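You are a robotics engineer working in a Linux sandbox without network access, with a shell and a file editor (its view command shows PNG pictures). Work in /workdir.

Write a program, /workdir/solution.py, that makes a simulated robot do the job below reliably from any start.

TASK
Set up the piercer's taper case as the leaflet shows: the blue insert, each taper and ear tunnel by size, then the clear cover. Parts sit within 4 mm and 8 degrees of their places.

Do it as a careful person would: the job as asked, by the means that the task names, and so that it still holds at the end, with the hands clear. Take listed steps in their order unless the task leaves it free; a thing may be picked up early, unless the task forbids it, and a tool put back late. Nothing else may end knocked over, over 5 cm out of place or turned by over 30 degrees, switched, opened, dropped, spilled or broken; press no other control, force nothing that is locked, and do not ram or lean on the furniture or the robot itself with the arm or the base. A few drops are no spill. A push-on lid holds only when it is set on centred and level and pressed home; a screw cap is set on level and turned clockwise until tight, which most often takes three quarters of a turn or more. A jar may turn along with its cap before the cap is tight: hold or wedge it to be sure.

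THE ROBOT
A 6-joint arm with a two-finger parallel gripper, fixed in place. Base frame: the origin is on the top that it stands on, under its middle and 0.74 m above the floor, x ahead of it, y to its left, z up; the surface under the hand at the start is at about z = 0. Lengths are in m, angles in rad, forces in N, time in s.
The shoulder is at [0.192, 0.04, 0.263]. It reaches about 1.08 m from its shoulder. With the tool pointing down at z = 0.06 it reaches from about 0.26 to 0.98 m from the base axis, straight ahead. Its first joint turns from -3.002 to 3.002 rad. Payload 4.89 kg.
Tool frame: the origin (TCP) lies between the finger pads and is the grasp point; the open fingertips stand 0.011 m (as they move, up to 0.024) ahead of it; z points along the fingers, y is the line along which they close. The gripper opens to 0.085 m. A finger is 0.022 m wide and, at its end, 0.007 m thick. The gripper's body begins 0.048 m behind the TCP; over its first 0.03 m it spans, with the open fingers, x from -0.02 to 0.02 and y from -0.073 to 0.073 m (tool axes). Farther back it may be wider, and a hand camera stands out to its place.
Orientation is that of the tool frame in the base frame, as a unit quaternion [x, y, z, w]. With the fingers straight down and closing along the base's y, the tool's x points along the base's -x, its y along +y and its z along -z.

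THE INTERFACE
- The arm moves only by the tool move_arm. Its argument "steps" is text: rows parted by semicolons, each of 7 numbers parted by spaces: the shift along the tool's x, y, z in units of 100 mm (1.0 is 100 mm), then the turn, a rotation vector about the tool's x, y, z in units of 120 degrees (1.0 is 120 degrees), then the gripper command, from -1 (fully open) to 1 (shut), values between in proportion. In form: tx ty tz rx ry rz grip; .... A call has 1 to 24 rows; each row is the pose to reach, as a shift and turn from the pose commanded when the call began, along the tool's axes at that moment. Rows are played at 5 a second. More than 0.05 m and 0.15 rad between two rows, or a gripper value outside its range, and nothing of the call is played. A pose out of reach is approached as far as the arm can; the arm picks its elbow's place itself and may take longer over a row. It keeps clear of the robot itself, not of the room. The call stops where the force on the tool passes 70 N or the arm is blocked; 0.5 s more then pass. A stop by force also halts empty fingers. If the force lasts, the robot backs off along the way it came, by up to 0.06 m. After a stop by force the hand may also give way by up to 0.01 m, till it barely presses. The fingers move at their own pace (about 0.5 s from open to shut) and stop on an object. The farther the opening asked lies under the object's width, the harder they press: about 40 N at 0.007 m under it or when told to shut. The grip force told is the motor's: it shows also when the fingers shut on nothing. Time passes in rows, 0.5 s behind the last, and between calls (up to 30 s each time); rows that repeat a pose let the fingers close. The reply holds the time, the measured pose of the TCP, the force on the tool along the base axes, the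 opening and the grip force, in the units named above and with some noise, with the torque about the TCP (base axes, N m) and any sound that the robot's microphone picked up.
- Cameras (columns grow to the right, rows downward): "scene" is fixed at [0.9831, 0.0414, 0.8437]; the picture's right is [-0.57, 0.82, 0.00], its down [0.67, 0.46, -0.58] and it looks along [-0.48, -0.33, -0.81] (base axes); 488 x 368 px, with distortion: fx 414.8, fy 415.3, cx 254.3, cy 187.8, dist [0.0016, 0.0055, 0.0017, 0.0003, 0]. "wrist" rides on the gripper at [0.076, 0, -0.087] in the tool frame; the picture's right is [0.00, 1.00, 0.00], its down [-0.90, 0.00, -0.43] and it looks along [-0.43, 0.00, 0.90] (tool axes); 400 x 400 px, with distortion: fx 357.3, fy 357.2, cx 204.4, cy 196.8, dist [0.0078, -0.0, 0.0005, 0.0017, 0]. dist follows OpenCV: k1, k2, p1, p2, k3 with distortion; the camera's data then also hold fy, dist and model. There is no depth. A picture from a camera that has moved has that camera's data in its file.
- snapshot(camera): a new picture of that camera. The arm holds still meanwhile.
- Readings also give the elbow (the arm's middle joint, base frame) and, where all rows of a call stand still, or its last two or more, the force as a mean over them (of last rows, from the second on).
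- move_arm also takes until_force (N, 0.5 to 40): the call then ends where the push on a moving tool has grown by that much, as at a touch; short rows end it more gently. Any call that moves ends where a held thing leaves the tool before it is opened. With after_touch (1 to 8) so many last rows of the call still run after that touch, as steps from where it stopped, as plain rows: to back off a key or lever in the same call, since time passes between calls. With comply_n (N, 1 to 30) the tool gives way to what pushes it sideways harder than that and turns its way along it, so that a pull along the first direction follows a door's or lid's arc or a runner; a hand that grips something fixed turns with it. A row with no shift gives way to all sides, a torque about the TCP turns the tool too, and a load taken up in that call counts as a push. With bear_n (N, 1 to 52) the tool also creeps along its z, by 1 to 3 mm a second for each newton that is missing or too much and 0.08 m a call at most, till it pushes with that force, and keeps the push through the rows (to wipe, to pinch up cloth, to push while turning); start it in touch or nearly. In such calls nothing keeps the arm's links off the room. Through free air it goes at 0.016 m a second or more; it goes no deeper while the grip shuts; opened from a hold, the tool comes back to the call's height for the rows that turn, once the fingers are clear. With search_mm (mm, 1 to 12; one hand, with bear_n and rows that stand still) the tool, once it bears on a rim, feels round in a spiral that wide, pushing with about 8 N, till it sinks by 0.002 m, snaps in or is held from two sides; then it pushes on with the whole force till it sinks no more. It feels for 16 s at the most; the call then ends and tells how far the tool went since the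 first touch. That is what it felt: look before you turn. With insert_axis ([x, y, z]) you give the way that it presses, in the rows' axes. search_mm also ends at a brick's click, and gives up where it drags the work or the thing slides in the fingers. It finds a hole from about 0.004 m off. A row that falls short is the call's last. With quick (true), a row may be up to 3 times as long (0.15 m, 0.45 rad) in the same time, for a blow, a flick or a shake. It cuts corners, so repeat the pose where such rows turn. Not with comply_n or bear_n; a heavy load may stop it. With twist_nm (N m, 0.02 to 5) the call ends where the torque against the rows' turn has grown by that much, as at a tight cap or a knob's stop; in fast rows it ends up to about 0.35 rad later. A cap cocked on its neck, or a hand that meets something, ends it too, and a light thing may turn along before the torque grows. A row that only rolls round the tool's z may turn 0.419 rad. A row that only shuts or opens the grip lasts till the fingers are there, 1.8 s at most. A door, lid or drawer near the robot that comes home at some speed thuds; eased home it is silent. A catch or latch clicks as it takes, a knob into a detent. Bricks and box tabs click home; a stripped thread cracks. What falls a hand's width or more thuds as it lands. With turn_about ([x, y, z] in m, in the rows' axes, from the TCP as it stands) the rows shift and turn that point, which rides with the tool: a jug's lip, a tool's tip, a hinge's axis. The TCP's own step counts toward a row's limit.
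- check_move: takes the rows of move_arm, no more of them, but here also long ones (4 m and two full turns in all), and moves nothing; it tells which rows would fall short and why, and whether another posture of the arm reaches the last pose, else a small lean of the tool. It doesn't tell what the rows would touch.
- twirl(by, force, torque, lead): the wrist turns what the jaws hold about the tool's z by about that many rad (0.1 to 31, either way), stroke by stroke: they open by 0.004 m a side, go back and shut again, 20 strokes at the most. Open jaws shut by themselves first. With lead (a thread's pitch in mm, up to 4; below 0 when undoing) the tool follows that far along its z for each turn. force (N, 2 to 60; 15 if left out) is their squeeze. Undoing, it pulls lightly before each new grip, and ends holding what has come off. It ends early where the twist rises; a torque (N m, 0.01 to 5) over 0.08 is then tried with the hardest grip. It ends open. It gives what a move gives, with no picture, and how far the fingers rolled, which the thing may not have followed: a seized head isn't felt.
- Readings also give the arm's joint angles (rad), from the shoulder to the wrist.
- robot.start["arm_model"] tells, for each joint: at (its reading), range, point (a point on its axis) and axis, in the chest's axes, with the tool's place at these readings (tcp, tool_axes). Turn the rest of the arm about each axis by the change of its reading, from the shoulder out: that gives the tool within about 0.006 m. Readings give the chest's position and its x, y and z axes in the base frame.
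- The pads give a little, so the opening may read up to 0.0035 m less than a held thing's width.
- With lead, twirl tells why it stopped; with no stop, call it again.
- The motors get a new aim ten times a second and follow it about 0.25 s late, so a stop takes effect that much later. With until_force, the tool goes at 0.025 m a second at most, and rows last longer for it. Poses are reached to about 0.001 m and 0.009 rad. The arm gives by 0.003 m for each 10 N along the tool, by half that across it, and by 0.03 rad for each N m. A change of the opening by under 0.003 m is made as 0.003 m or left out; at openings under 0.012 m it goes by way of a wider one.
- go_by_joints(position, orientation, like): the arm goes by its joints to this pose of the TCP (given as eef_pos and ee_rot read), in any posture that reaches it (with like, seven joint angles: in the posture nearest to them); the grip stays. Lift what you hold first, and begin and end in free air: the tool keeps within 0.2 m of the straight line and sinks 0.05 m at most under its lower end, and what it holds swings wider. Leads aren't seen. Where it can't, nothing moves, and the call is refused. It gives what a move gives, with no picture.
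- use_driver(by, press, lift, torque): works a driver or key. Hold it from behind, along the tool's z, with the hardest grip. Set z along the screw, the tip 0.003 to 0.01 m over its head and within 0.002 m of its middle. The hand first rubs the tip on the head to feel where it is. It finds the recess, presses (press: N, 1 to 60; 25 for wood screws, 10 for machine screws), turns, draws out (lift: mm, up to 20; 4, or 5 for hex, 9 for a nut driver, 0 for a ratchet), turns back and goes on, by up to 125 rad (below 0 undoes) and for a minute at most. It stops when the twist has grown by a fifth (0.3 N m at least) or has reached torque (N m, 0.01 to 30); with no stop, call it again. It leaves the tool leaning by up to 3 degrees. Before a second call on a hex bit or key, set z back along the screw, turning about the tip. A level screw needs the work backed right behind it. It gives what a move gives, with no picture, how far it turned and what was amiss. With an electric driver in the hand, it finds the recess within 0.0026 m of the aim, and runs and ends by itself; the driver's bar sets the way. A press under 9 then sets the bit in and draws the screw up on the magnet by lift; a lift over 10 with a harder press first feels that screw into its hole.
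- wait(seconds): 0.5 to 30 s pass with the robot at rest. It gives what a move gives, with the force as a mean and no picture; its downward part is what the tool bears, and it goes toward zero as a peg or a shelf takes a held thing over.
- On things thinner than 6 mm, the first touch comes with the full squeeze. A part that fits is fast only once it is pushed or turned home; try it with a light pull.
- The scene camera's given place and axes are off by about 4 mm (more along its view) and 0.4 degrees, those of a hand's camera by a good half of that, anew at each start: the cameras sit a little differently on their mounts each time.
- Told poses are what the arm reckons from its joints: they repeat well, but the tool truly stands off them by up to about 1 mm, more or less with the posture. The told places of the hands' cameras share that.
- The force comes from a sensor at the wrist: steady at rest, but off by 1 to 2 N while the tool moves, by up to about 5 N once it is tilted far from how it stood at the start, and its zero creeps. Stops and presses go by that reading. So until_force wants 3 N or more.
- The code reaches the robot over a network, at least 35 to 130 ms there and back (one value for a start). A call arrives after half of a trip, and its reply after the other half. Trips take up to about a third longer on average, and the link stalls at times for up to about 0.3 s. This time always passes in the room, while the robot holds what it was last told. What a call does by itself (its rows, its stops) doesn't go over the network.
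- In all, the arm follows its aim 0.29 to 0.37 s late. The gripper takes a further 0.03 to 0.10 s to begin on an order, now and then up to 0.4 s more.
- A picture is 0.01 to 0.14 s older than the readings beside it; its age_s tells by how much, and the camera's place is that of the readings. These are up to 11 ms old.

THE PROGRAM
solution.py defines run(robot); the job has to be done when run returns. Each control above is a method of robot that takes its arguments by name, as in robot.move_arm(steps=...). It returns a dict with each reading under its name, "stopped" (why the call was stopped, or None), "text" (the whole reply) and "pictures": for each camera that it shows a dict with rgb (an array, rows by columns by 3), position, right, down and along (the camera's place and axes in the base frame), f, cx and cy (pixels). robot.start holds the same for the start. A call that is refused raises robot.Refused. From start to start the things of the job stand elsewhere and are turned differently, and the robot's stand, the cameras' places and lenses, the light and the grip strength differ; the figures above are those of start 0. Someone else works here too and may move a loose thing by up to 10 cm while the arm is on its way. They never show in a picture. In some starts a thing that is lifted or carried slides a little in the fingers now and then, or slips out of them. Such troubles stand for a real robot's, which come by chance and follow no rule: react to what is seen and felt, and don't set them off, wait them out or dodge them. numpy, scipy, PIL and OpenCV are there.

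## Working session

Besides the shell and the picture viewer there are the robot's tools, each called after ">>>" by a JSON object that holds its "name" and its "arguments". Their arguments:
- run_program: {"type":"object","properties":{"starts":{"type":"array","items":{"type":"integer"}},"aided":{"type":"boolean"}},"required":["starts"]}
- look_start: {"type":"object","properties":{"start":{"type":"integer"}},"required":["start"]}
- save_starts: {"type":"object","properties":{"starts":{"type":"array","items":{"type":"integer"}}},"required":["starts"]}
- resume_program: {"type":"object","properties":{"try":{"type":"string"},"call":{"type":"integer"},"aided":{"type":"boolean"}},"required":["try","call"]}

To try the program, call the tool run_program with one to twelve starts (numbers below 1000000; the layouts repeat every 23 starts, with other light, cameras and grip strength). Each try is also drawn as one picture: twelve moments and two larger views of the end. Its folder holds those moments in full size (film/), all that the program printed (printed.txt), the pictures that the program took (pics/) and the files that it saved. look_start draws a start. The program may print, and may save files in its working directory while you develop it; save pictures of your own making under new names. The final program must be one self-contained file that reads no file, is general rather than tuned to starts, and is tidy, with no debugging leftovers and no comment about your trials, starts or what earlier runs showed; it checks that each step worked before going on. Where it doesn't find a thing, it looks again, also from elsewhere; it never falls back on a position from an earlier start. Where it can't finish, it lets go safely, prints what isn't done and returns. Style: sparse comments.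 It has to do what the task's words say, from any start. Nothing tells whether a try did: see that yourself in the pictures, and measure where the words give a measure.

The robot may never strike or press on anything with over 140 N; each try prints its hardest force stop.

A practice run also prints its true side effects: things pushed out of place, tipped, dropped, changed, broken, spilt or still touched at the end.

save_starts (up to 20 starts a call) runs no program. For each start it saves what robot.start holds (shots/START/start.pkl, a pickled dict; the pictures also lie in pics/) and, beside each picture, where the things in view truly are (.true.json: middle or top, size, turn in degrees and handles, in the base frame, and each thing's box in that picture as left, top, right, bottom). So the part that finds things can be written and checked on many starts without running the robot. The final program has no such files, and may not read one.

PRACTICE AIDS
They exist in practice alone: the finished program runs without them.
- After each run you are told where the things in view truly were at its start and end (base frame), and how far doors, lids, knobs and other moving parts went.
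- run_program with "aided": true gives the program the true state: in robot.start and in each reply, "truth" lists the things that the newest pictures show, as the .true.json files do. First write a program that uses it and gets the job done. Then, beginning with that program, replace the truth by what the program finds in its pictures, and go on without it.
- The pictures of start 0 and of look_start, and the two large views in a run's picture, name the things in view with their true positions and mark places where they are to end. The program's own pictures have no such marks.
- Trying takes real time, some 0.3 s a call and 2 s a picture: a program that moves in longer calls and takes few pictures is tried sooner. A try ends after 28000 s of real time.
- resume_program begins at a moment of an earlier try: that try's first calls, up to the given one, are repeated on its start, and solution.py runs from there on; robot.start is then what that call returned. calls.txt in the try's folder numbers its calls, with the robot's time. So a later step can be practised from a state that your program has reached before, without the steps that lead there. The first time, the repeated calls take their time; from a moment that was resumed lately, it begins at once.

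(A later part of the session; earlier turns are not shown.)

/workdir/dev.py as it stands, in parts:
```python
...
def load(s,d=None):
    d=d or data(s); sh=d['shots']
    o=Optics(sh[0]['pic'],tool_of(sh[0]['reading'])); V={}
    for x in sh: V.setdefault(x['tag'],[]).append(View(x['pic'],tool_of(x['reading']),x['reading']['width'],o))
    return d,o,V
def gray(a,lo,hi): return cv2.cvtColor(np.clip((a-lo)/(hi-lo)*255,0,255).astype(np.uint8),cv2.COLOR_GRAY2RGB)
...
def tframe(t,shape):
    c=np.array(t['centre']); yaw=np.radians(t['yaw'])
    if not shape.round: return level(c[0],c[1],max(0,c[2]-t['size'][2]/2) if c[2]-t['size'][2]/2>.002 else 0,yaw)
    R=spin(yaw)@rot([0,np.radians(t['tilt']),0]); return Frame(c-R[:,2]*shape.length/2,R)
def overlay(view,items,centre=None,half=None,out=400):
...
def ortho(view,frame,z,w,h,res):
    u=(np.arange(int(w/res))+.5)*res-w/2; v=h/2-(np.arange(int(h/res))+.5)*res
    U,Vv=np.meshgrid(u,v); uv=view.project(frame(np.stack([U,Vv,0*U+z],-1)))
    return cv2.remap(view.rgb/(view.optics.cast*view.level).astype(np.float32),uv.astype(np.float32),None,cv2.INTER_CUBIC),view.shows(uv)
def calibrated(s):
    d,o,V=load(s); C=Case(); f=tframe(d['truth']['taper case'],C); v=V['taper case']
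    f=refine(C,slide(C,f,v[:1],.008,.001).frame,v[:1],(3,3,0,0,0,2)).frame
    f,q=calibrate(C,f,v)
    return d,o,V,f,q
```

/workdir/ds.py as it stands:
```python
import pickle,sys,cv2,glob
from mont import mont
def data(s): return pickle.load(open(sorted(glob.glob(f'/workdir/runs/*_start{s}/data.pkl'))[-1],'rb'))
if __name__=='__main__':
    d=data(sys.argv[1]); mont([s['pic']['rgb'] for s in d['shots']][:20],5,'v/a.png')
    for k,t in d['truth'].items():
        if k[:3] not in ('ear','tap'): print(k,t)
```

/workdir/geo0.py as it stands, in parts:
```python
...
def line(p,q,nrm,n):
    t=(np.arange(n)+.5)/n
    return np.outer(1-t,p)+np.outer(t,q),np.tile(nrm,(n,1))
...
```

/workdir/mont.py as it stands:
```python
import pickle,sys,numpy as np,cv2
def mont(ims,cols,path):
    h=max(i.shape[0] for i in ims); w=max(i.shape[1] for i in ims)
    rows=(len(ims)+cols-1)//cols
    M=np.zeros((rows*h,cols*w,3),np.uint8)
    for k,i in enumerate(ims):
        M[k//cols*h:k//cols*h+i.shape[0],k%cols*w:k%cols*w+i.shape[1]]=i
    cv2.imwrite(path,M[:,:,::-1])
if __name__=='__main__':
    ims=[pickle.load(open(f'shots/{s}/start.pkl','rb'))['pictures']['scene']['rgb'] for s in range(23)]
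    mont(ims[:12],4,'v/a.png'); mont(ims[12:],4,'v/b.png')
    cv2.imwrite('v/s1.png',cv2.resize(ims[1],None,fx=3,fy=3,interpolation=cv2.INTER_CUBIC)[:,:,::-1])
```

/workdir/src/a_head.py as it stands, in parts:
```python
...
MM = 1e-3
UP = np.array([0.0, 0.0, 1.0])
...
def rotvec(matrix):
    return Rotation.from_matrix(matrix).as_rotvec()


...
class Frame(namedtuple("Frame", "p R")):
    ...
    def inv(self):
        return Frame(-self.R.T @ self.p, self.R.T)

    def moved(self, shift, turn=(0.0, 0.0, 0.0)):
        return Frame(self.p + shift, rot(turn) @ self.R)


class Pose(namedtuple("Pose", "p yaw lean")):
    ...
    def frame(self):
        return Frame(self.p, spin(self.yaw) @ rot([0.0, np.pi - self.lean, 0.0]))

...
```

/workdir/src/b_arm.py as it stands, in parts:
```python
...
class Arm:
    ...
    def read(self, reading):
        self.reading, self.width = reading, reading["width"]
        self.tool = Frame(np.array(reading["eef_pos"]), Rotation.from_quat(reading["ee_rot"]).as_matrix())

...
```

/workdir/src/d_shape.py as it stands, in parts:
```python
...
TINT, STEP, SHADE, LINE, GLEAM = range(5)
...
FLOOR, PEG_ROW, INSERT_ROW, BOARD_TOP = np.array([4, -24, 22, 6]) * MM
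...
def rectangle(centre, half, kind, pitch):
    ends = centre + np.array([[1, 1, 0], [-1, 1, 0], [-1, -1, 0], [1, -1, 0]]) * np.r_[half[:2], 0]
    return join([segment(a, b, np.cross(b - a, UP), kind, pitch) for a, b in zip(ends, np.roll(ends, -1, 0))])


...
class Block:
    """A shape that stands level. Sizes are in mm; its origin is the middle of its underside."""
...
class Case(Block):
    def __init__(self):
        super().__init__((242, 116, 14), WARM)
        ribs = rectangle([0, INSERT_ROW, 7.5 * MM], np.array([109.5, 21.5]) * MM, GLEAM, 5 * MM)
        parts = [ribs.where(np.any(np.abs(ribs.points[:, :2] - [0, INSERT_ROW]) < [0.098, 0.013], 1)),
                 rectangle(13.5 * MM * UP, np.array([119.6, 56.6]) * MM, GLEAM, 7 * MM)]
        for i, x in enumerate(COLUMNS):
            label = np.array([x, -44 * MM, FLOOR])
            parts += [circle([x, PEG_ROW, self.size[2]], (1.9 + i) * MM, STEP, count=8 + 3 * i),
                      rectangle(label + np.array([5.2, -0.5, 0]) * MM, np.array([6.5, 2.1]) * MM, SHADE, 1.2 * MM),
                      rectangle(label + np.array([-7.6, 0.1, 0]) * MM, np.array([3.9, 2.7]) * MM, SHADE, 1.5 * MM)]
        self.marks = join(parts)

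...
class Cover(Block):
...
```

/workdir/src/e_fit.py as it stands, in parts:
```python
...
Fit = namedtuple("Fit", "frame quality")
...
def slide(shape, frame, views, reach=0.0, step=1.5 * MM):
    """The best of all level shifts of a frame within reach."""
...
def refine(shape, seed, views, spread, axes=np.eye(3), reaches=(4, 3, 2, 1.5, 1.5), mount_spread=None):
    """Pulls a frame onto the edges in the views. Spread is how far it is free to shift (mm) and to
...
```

```bash
cd /workdir && python3 - <<'E'
s=open('/workdir/src/d_shape.py').read()
s=s.replace("rectangle(13.5 * MM * UP, np.array([119.6, 56.6])","rectangle(12 * MM * UP, np.array([119.7, 56.6])")
s=s.replace("label = np.array([x, -44 * MM, FLOOR])","label = np.array([x, -44 * MM, FLOOR + 0.3 * MM])")
s=s.replace("np.array([5.2, -0.5, 0]) * MM, np.array([6.5, 2.1])","np.array([5.1, -0.45, 0]) * MM, np.array([6.4, 1.9])")
s=s.replace("np.array([-7.6, 0.1, 0]) * MM, np.array([3.9, 2.7])","np.array([-7.6, 0.05, 0]) * MM, np.array([3.5, 2.55])")
s=s.replace("(1.9 + i) * MM, STEP","(2 + i) * MM, STEP")
open('/workdir/src/d_shape.py','w').write(s)
E
cat > t1.py <<'E'
from dev import *
C=Case(); ims=[]
for s in (64,66):
    d,o,V=load(s); f=tframe(d['truth']['taper case'],C); v=V['taper case']
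    print(s,(v[0].tool.inv()@v[0].camera).p*1e3,[x['truth']['taper case']['centre'] for x in d['shots'] if x['tag']=='taper case'])
    for w in v:
        a=slide(C,f,[w],.012,.00075); print((a.frame.p-f.p)*1e3,a.quality); ims.append(overlay(w,[(C,f)]))
mont(ims,5,'v/a.png')
E
python3 t1.py
```

```text
64 [ 74.5    0.64 -87.03] [[0.709, -0.142, 0.007], [0.709, -0.142, 0.007], [0.709, -0.142, 0.007], [0.709, -0.142, 0.007], [0.709, -0.142, 0.007]]
[ 0.75 -4.5   0.  ] 0.5702764117528522
[6. 0. 0.] 0.5901525687798128
[0. 6. 0.] 0.5664767202283782
[-4.5   0.75  0.  ] 0.45664784729823954
[-4.5  0.   0. ] 0.5683810530037715
66 [ 74.62   0.92 -86.86] [[0.497, -0.137, 0.007], [0.497, -0.137, 0.007], [0.497, -0.137, 0.007], [0.497, -0.137, 0.007], [0.497, -0.137, 0.007]]
[-9.  -4.5  0. ] 0.30997104089236954
[-8.25  3.75  0.  ] 0.32969562696373983
[-1.5   0.75  0.  ] 0.2675805281868922
[-11.25  -5.25   0.  ] 0.32582124008210434
[-11.25  -6.     0.  ] 0.339532410734085
```

View /workdir/v/a.png

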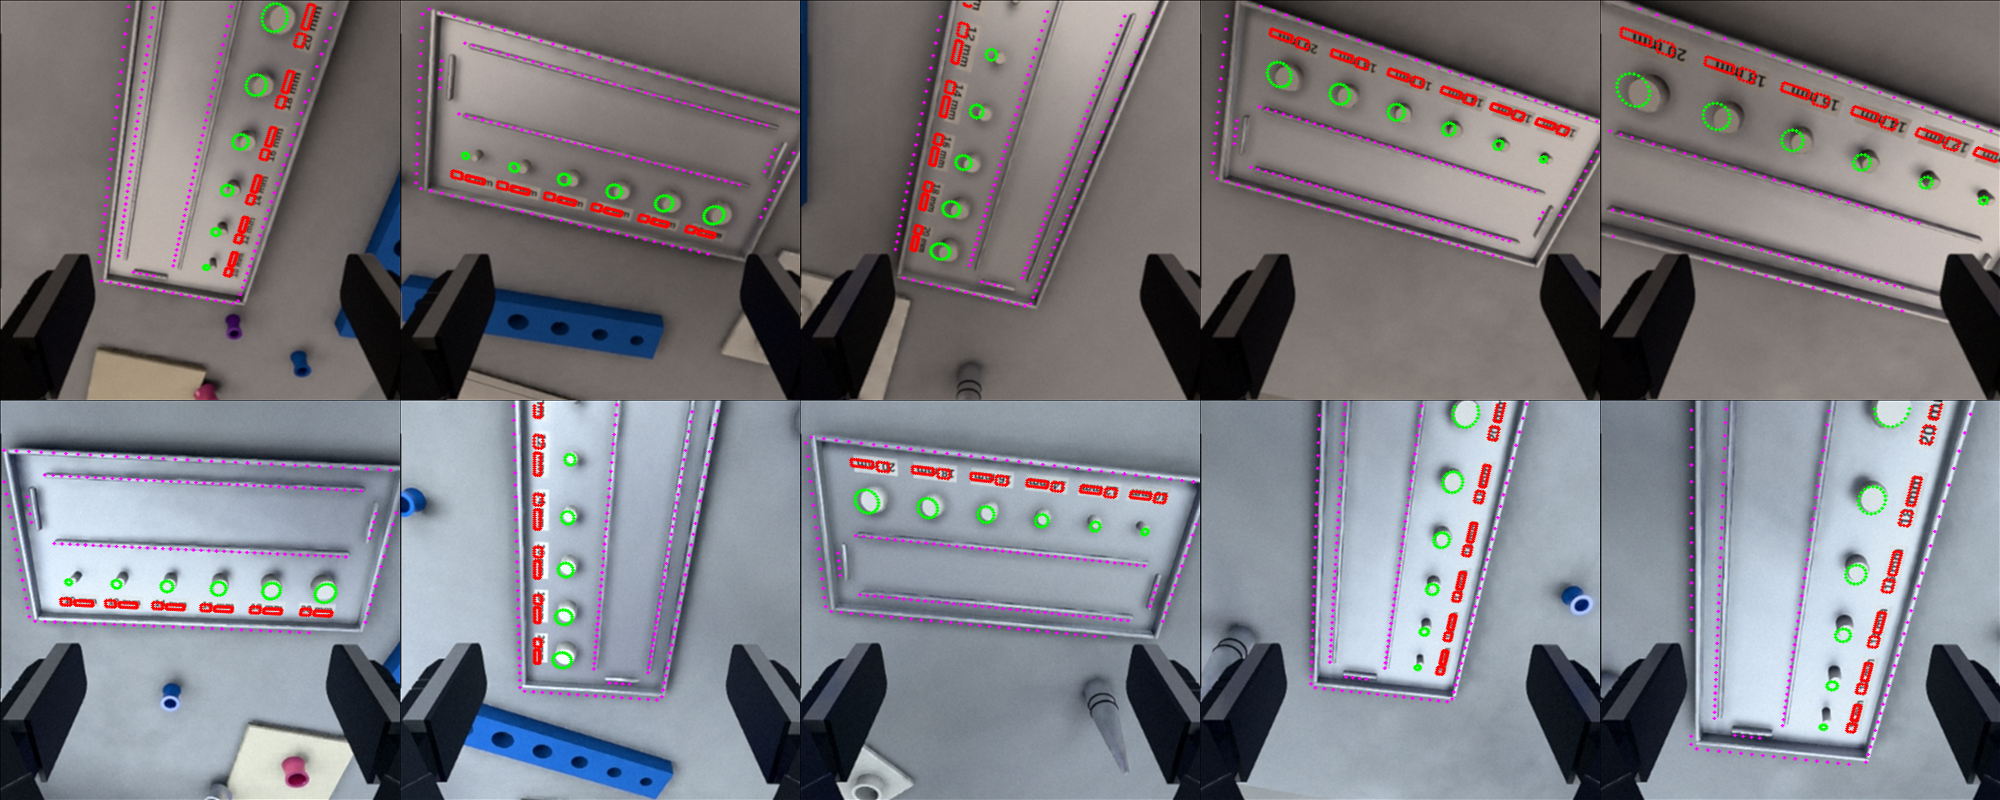

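```bash
cd /workdir && python3 - <<'E'
s=open('src/e_fit.py').read()
a=s.index("def calibrate")
s=s[:a]+'''def best_of(fits):
    return max(fits, key=lambda fit: fit.quality, default=Fit(None, -1.0))


def calibrate(shape, frame, views):
    """Finds the camera's seat from views of one thing with the wrist rolled differently."""
    optics, seen, turns = views[0].optics, [], np.radians([0, -0.8, 0.8, -1.6, 1.6])
    for view in views:
        tries = [frame.moved(z * MM * UP, turn * UP) for z in range(-9, 10, 3) for turn in turns]
        rough = best_of(slide(shape, start, [view], 14 * MM, 1.2 * MM) for start in tries)
        seen.append(refine(shape, rough.frame, [view], (2, 2, 3, 0, 0, 1)).frame)
        frame, turns = Frame(frame.p, seen[-1].R), [0.0]
    rows = np.concatenate([np.c_[np.eye(3)[:, :2], -view.seat.R] for view in views])
    both = np.linalg.lstsq(rows, np.concatenate([own.p - frame.p for own in seen]), rcond=None)[0]
    optics.mount = optics.mount.moved(both[2:])
    return refine(shape, frame.moved(np.r_[both[:2], 0]), views, (3, 3, 0, 0, 0, 1),
                  reaches=(3, 3, 2, 2, 1.5, 1.5), mount_spread=[2] * 3 + [0.2] * 3)


'''
open('src/e_fit.py','w').write(s)
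s=open('dev.py').read()
s=s.replace("    f=refine(C,slide(C,f,v[:1],.008,.001).frame,v[:1],(3,3,0,0,0,2)).frame\n","")
s=s.replace("    f,q=calibrate(C,f,v)\n","""    if os.path.exists(f'cache/{s}.pkl') and not fresh:
        m,f,q=pickle.load(open(f'cache/{s}.pkl','rb')); o.mount=Frame(*m); f=Frame(*f)
    else:
        f,q=calibrate(C,f,v); pickle.dump((tuple(o.mount),tuple(f),q),open(f'cache/{s}.pkl','wb'))
""").replace("def calibrated(s):","def calibrated(s,fresh=False):")
open('dev.py','w').write(s)
E
mkdir -p cache; cat > t1.py <<'E'
from dev import *
C=Case(); K=Cover(); ims=[]; acc={z:[0,0] for z in (0,100,108,116)}
for s in S:
    t=time.time(); d,o,V,f,q=calibrated(s,1); tr=d['truth']['taper case']
    v=V['taper case']
    print(s,round(q,2),(f.p-tr['centre'])[:2]*1e3,(v[0].tool.inv()@v[0].camera).p*1e3,rotvec(o.mount.R)*1e3,'|',np.array([(refine(C,f,[w],(2,2,0,0,0,0)).frame.p-f.p)[:2]*1e3 for w in v]).ravel(),round(time.time()-t))
    t=tframe(d['truth']['case cover'],K); v=V['case cover']
    g,q=refine(K,t,v,(3,3,0,0,0,2)); print('   cover',round(q,2),(g.p-t.p)*1e3)
    if s in (46,47): ims+=[overlay(w,[(K,g)],out=600) for w in v]
    for z in acc:
        for w in v:
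            im,m=ortho(w,g,z*MM,.26,.13,.0003); acc[z][0]+=im*m[...,None]; acc[z][1]+=m[...,None]*1.
mont(ims,3,'v/a.png')
mont([np.clip(acc[z][0]/(acc[z][1]+1e-6)*400-250,0,255).astype(np.uint8) for z in acc],2,'v/b.png')
E
python3 t1.py
```

```text
46 0.77 [-1.    1.03] [ 77.73   1.63 -87.92] [-1.91 -0.59 -0.38] | [-0.    0.03  0.02 -0.03 -0.04  0.03 -0.07 -0.09  0.12  0.08] 3
   cover 0.26 [ 0.24 -0.84  0.  ]
47 0.65 [-0.04  0.52] [ 73.23  -0.04 -87.15] [0.84 1.27 0.44] | [-0.    0.15  0.04 -0.02  0.09 -0.18 -0.08 -0.1  -0.03  0.07] 3
   cover 0.23 [-0.12 -1.17  0.  ]
50 0.67 [ 0.5  -0.71] [ 75.52   0.67 -89.73] [-1.51  4.4   1.42] | [ 0.13 -0.14 -0.09 -0.25 -0.08  0.07  0.08  0.14 -0.07  0.2 ] 3
   cover 0.3 [-3.89 -0.75  0.  ]
51 0.8 [-0.72 -0.91] [ 74.86   2.78 -86.12] [-2.57 -3.05 -1.83] | [-0.03  0.02  0.08 -0.01 -0.01 -0.1  -0.04 -0.04 -0.02  0.1 ] 3
   cover 0.31 [-3.79 -1.65  0.  ]
55 0.65 [-0.3  -0.76] [ 78.88   1.39 -92.98] [1.28 0.59 0.68] | [-0.01  0.04  0.07 -0.09 -0.13  0.    0.07  0.09  0.01 -0.03] 3
   cover 0.29 [-2.31 -1.86  0.  ]
58 0.78 [ 0.23 -0.02] [ 76.37  -2.01 -88.68] [-4.89  0.24  0.28] | [-0.01 -0.08 -0.09 -0.06  0.07  0.18  0.05 -0.18 -0.03  0.03] 3
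   cover 0.33 [2.29 0.21 0.  ]
61 0.59 [0.18 0.04] [ 72.45  -0.87 -87.22] [-2.52  0.52  0.56] | [-0.09 -0.06  0.06  0.04 -0.1   0.07  0.18 -0.16  0.    0.06] 3
   cover 0.29 [-1.88 -2.62  0.  ]
62 0.73 [-0.21  1.67] [ 77.5   -2.83 -88.95] [0.51 4.79 2.85] | [ 0.07  0.   -0.07 -0.02  0.05  0.1   0.02  0.18 -0.04 -0.17] 3
   cover 0.22 [ 0.59 -0.47  0.  ]
64 0.67 [0.32 0.36] [ 75.77  -4.24 -87.98] [ 1.44 -0.39 -0.82] | [ 0.11 -0.01 -0.04 -0.04 -0.03 -0.   -0.05  0.05  0.01 -0.02] 3
   cover 0.27 [ 2.8  -2.36  0.  ]
66 0.78 [-0.29  0.34] [ 74.57  -1.26 -91.82] [0.64 2.08 0.57] | [ 0.15 -0.04 -0.09  0.    0.06 -0.02  0.01  0.01 -0.07  0.05] 3
   cover 0.27 [-2.9  -1.33  0.  ]
```

View /workdir/v/b.png

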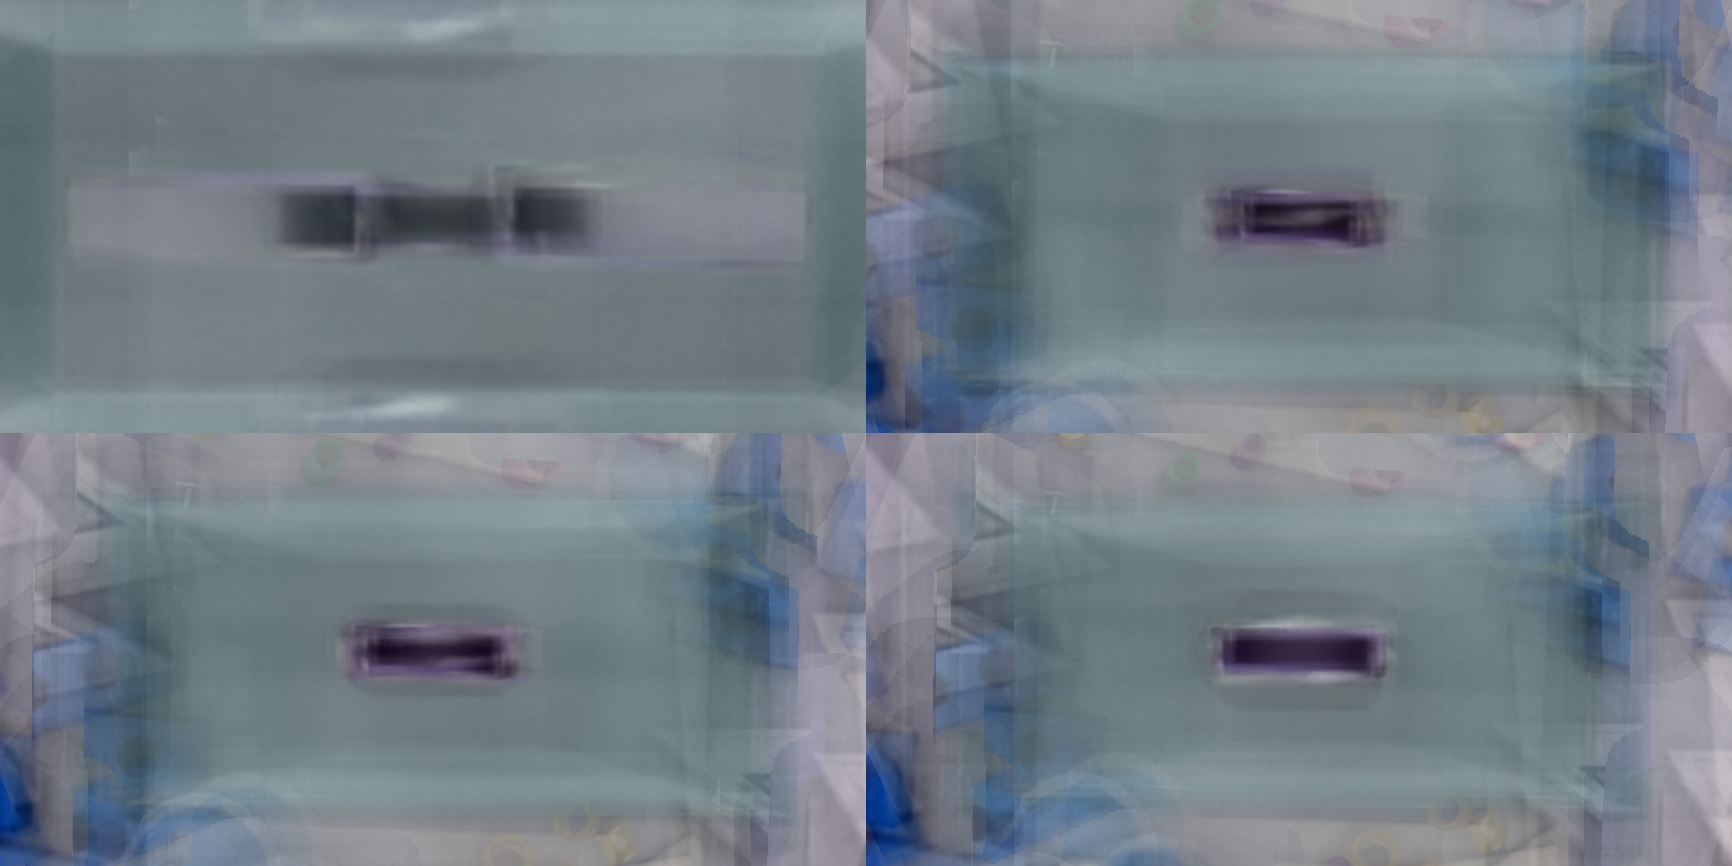

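```bash
cd /workdir && cat > t1.py <<'E'
from dev import *
K=Cover(); ims=[]
for s in (46,51):
    d,o,V,f,q=calibrated(s)
    t=tframe(d['truth']['case cover'],K); v=V['case cover']
    for w in v:
        w2=copy.copy(w); w2.rgb=np.clip((w.rgb/(o.cast*w.level)-1)*350+128,0,255).astype(np.uint8)
        ims.append(overlay(w2,[(K,t)],out=650))
mont(ims,3,'v/a.png')
E
python3 t1.py
```

```text
(no output)
```

View /workdir/v/a.png

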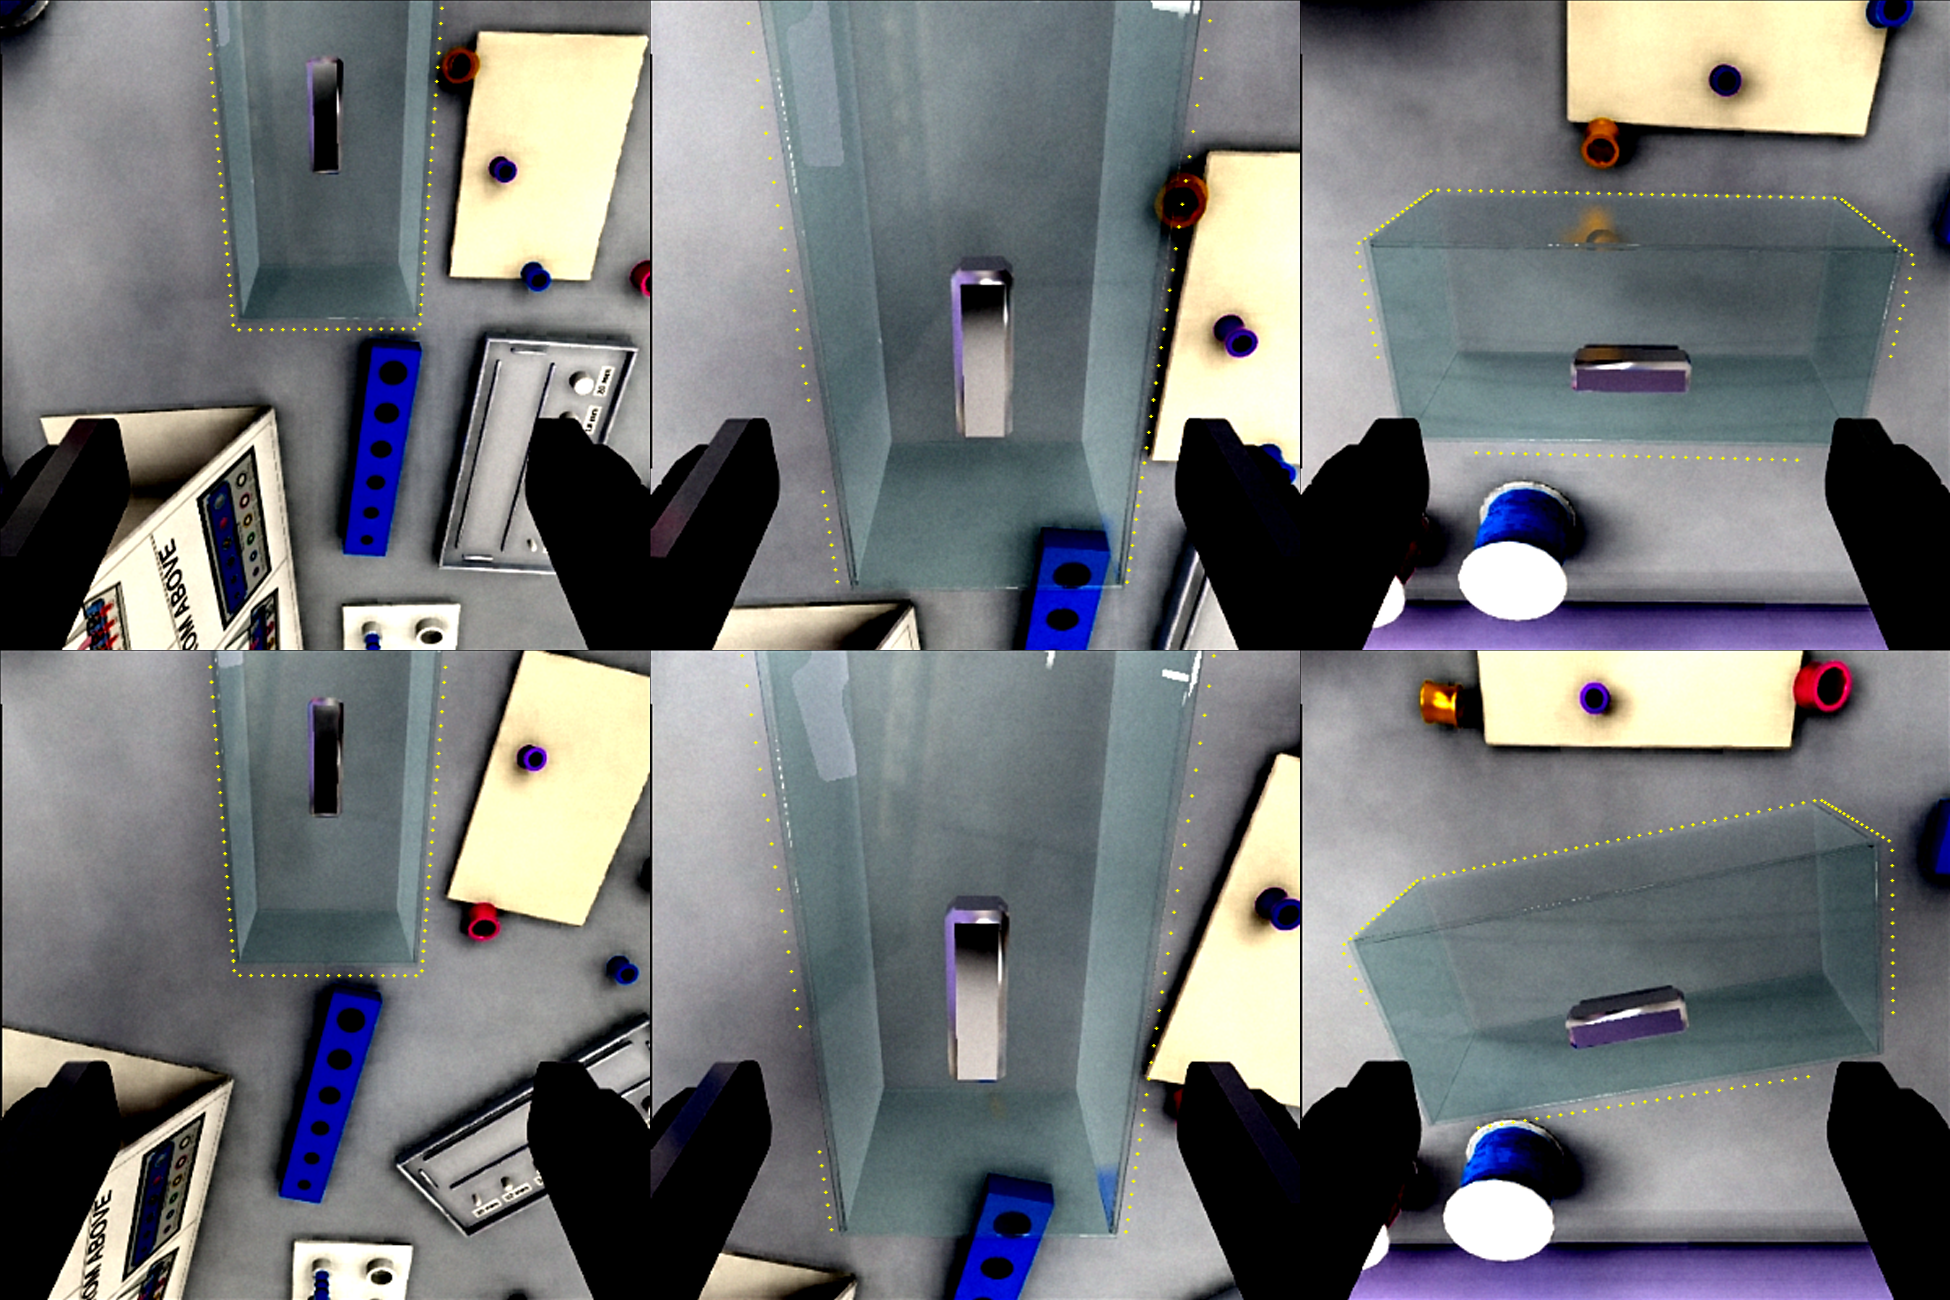

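```bash
cd /workdir && cat > t1.py <<'E'
from dev import *
D={s:calibrated(s) for s in S}
for size in [(233,107,h) for h in (86,88,89,90,92)]+[(232,106,90),(234,108,89),(234,108,88)]:
    K=Block(size,TEAL); Q=[];E=[]
    for s in S:
        d,o,V,f,q=D[s]; t=tframe(d['truth']['case cover'],K)
        g,q=refine(K,t,V['case cover'],(3,3,0,0,0,2)); Q.append(q); E.append(t.R.T@(g.p-t.p)*1e3)
    print(size,np.mean(Q),np.mean(E,0),np.std(E,0))
K=Block((233,107,89),TEAL); acc={z:[0,0] for z in (89,113,116)}; side=[0,0]
for s in S:
    d,o,V,f,q=D[s]; t=tframe(d['truth']['case cover'],K); v=V['case cover']
    g,q=refine(K,t,v,(3,3,0,0,0,2))
    for z in acc:
        for w in v:
            im,m=ortho(w,g,z*MM,.08,.04,.0001); gr=np.hypot(cv2.Sobel(im[...,1],-1,1,0),cv2.Sobel(im[...,1],-1,0,1)); acc[z][0]+=np.tanh(gr*8)*m; acc[z][1]+=m*1.
ims=[gray(acc[z][0]/(acc[z][1]+1e-6),0,.8) for z in acc]
d,o,V=load(0,pickle.load(open('runs/007_start0/data.pkl','rb')))
ims.append(cv2.resize(V['coverside'][0].rgb[220:310,130:310],(800,400),interpolation=cv2.INTER_CUBIC))
for im in ims[:3]:
    for k in range(0,800,50): cv2.line(im,(k,0),(k,8),(255,0,0),1); cv2.line(im,(0,k),(8,k),(255,0,0),1)
mont(ims,2,'v/a.png')
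E
python3 t1.py
```

```text
(233, 107, 86) 0.5663051725378491 [0.05 0.04 0.  ] [1.57 1.01 0.  ]
(233, 107, 88) 0.6109358803208402 [-0.01  0.02  0.  ] [1.39 0.79 0.  ]
(233, 107, 89) 0.624288839667969 [-0.    0.04  0.  ] [0.99 0.58 0.  ]
(233, 107, 90) 0.6355971201568714 [-0.   -0.04  0.  ] [0.75 0.48 0.  ]
(233, 107, 92) 0.6027868234335634 [ 0.07 -0.08  0.  ] [1.32 0.48 0.  ]
(232, 106, 90) 0.6199027492222661 [0.04 0.08 0.  ] [0.95 0.53 0.  ]
(234, 108, 89) 0.6204275065162117 [ 0.   -0.09  0.  ] [0.91 0.46 0.  ]
(234, 108, 88) 0.6156412339920743 [-0.02 -0.06  0.  ] [1.13 0.6  0.  ]
```

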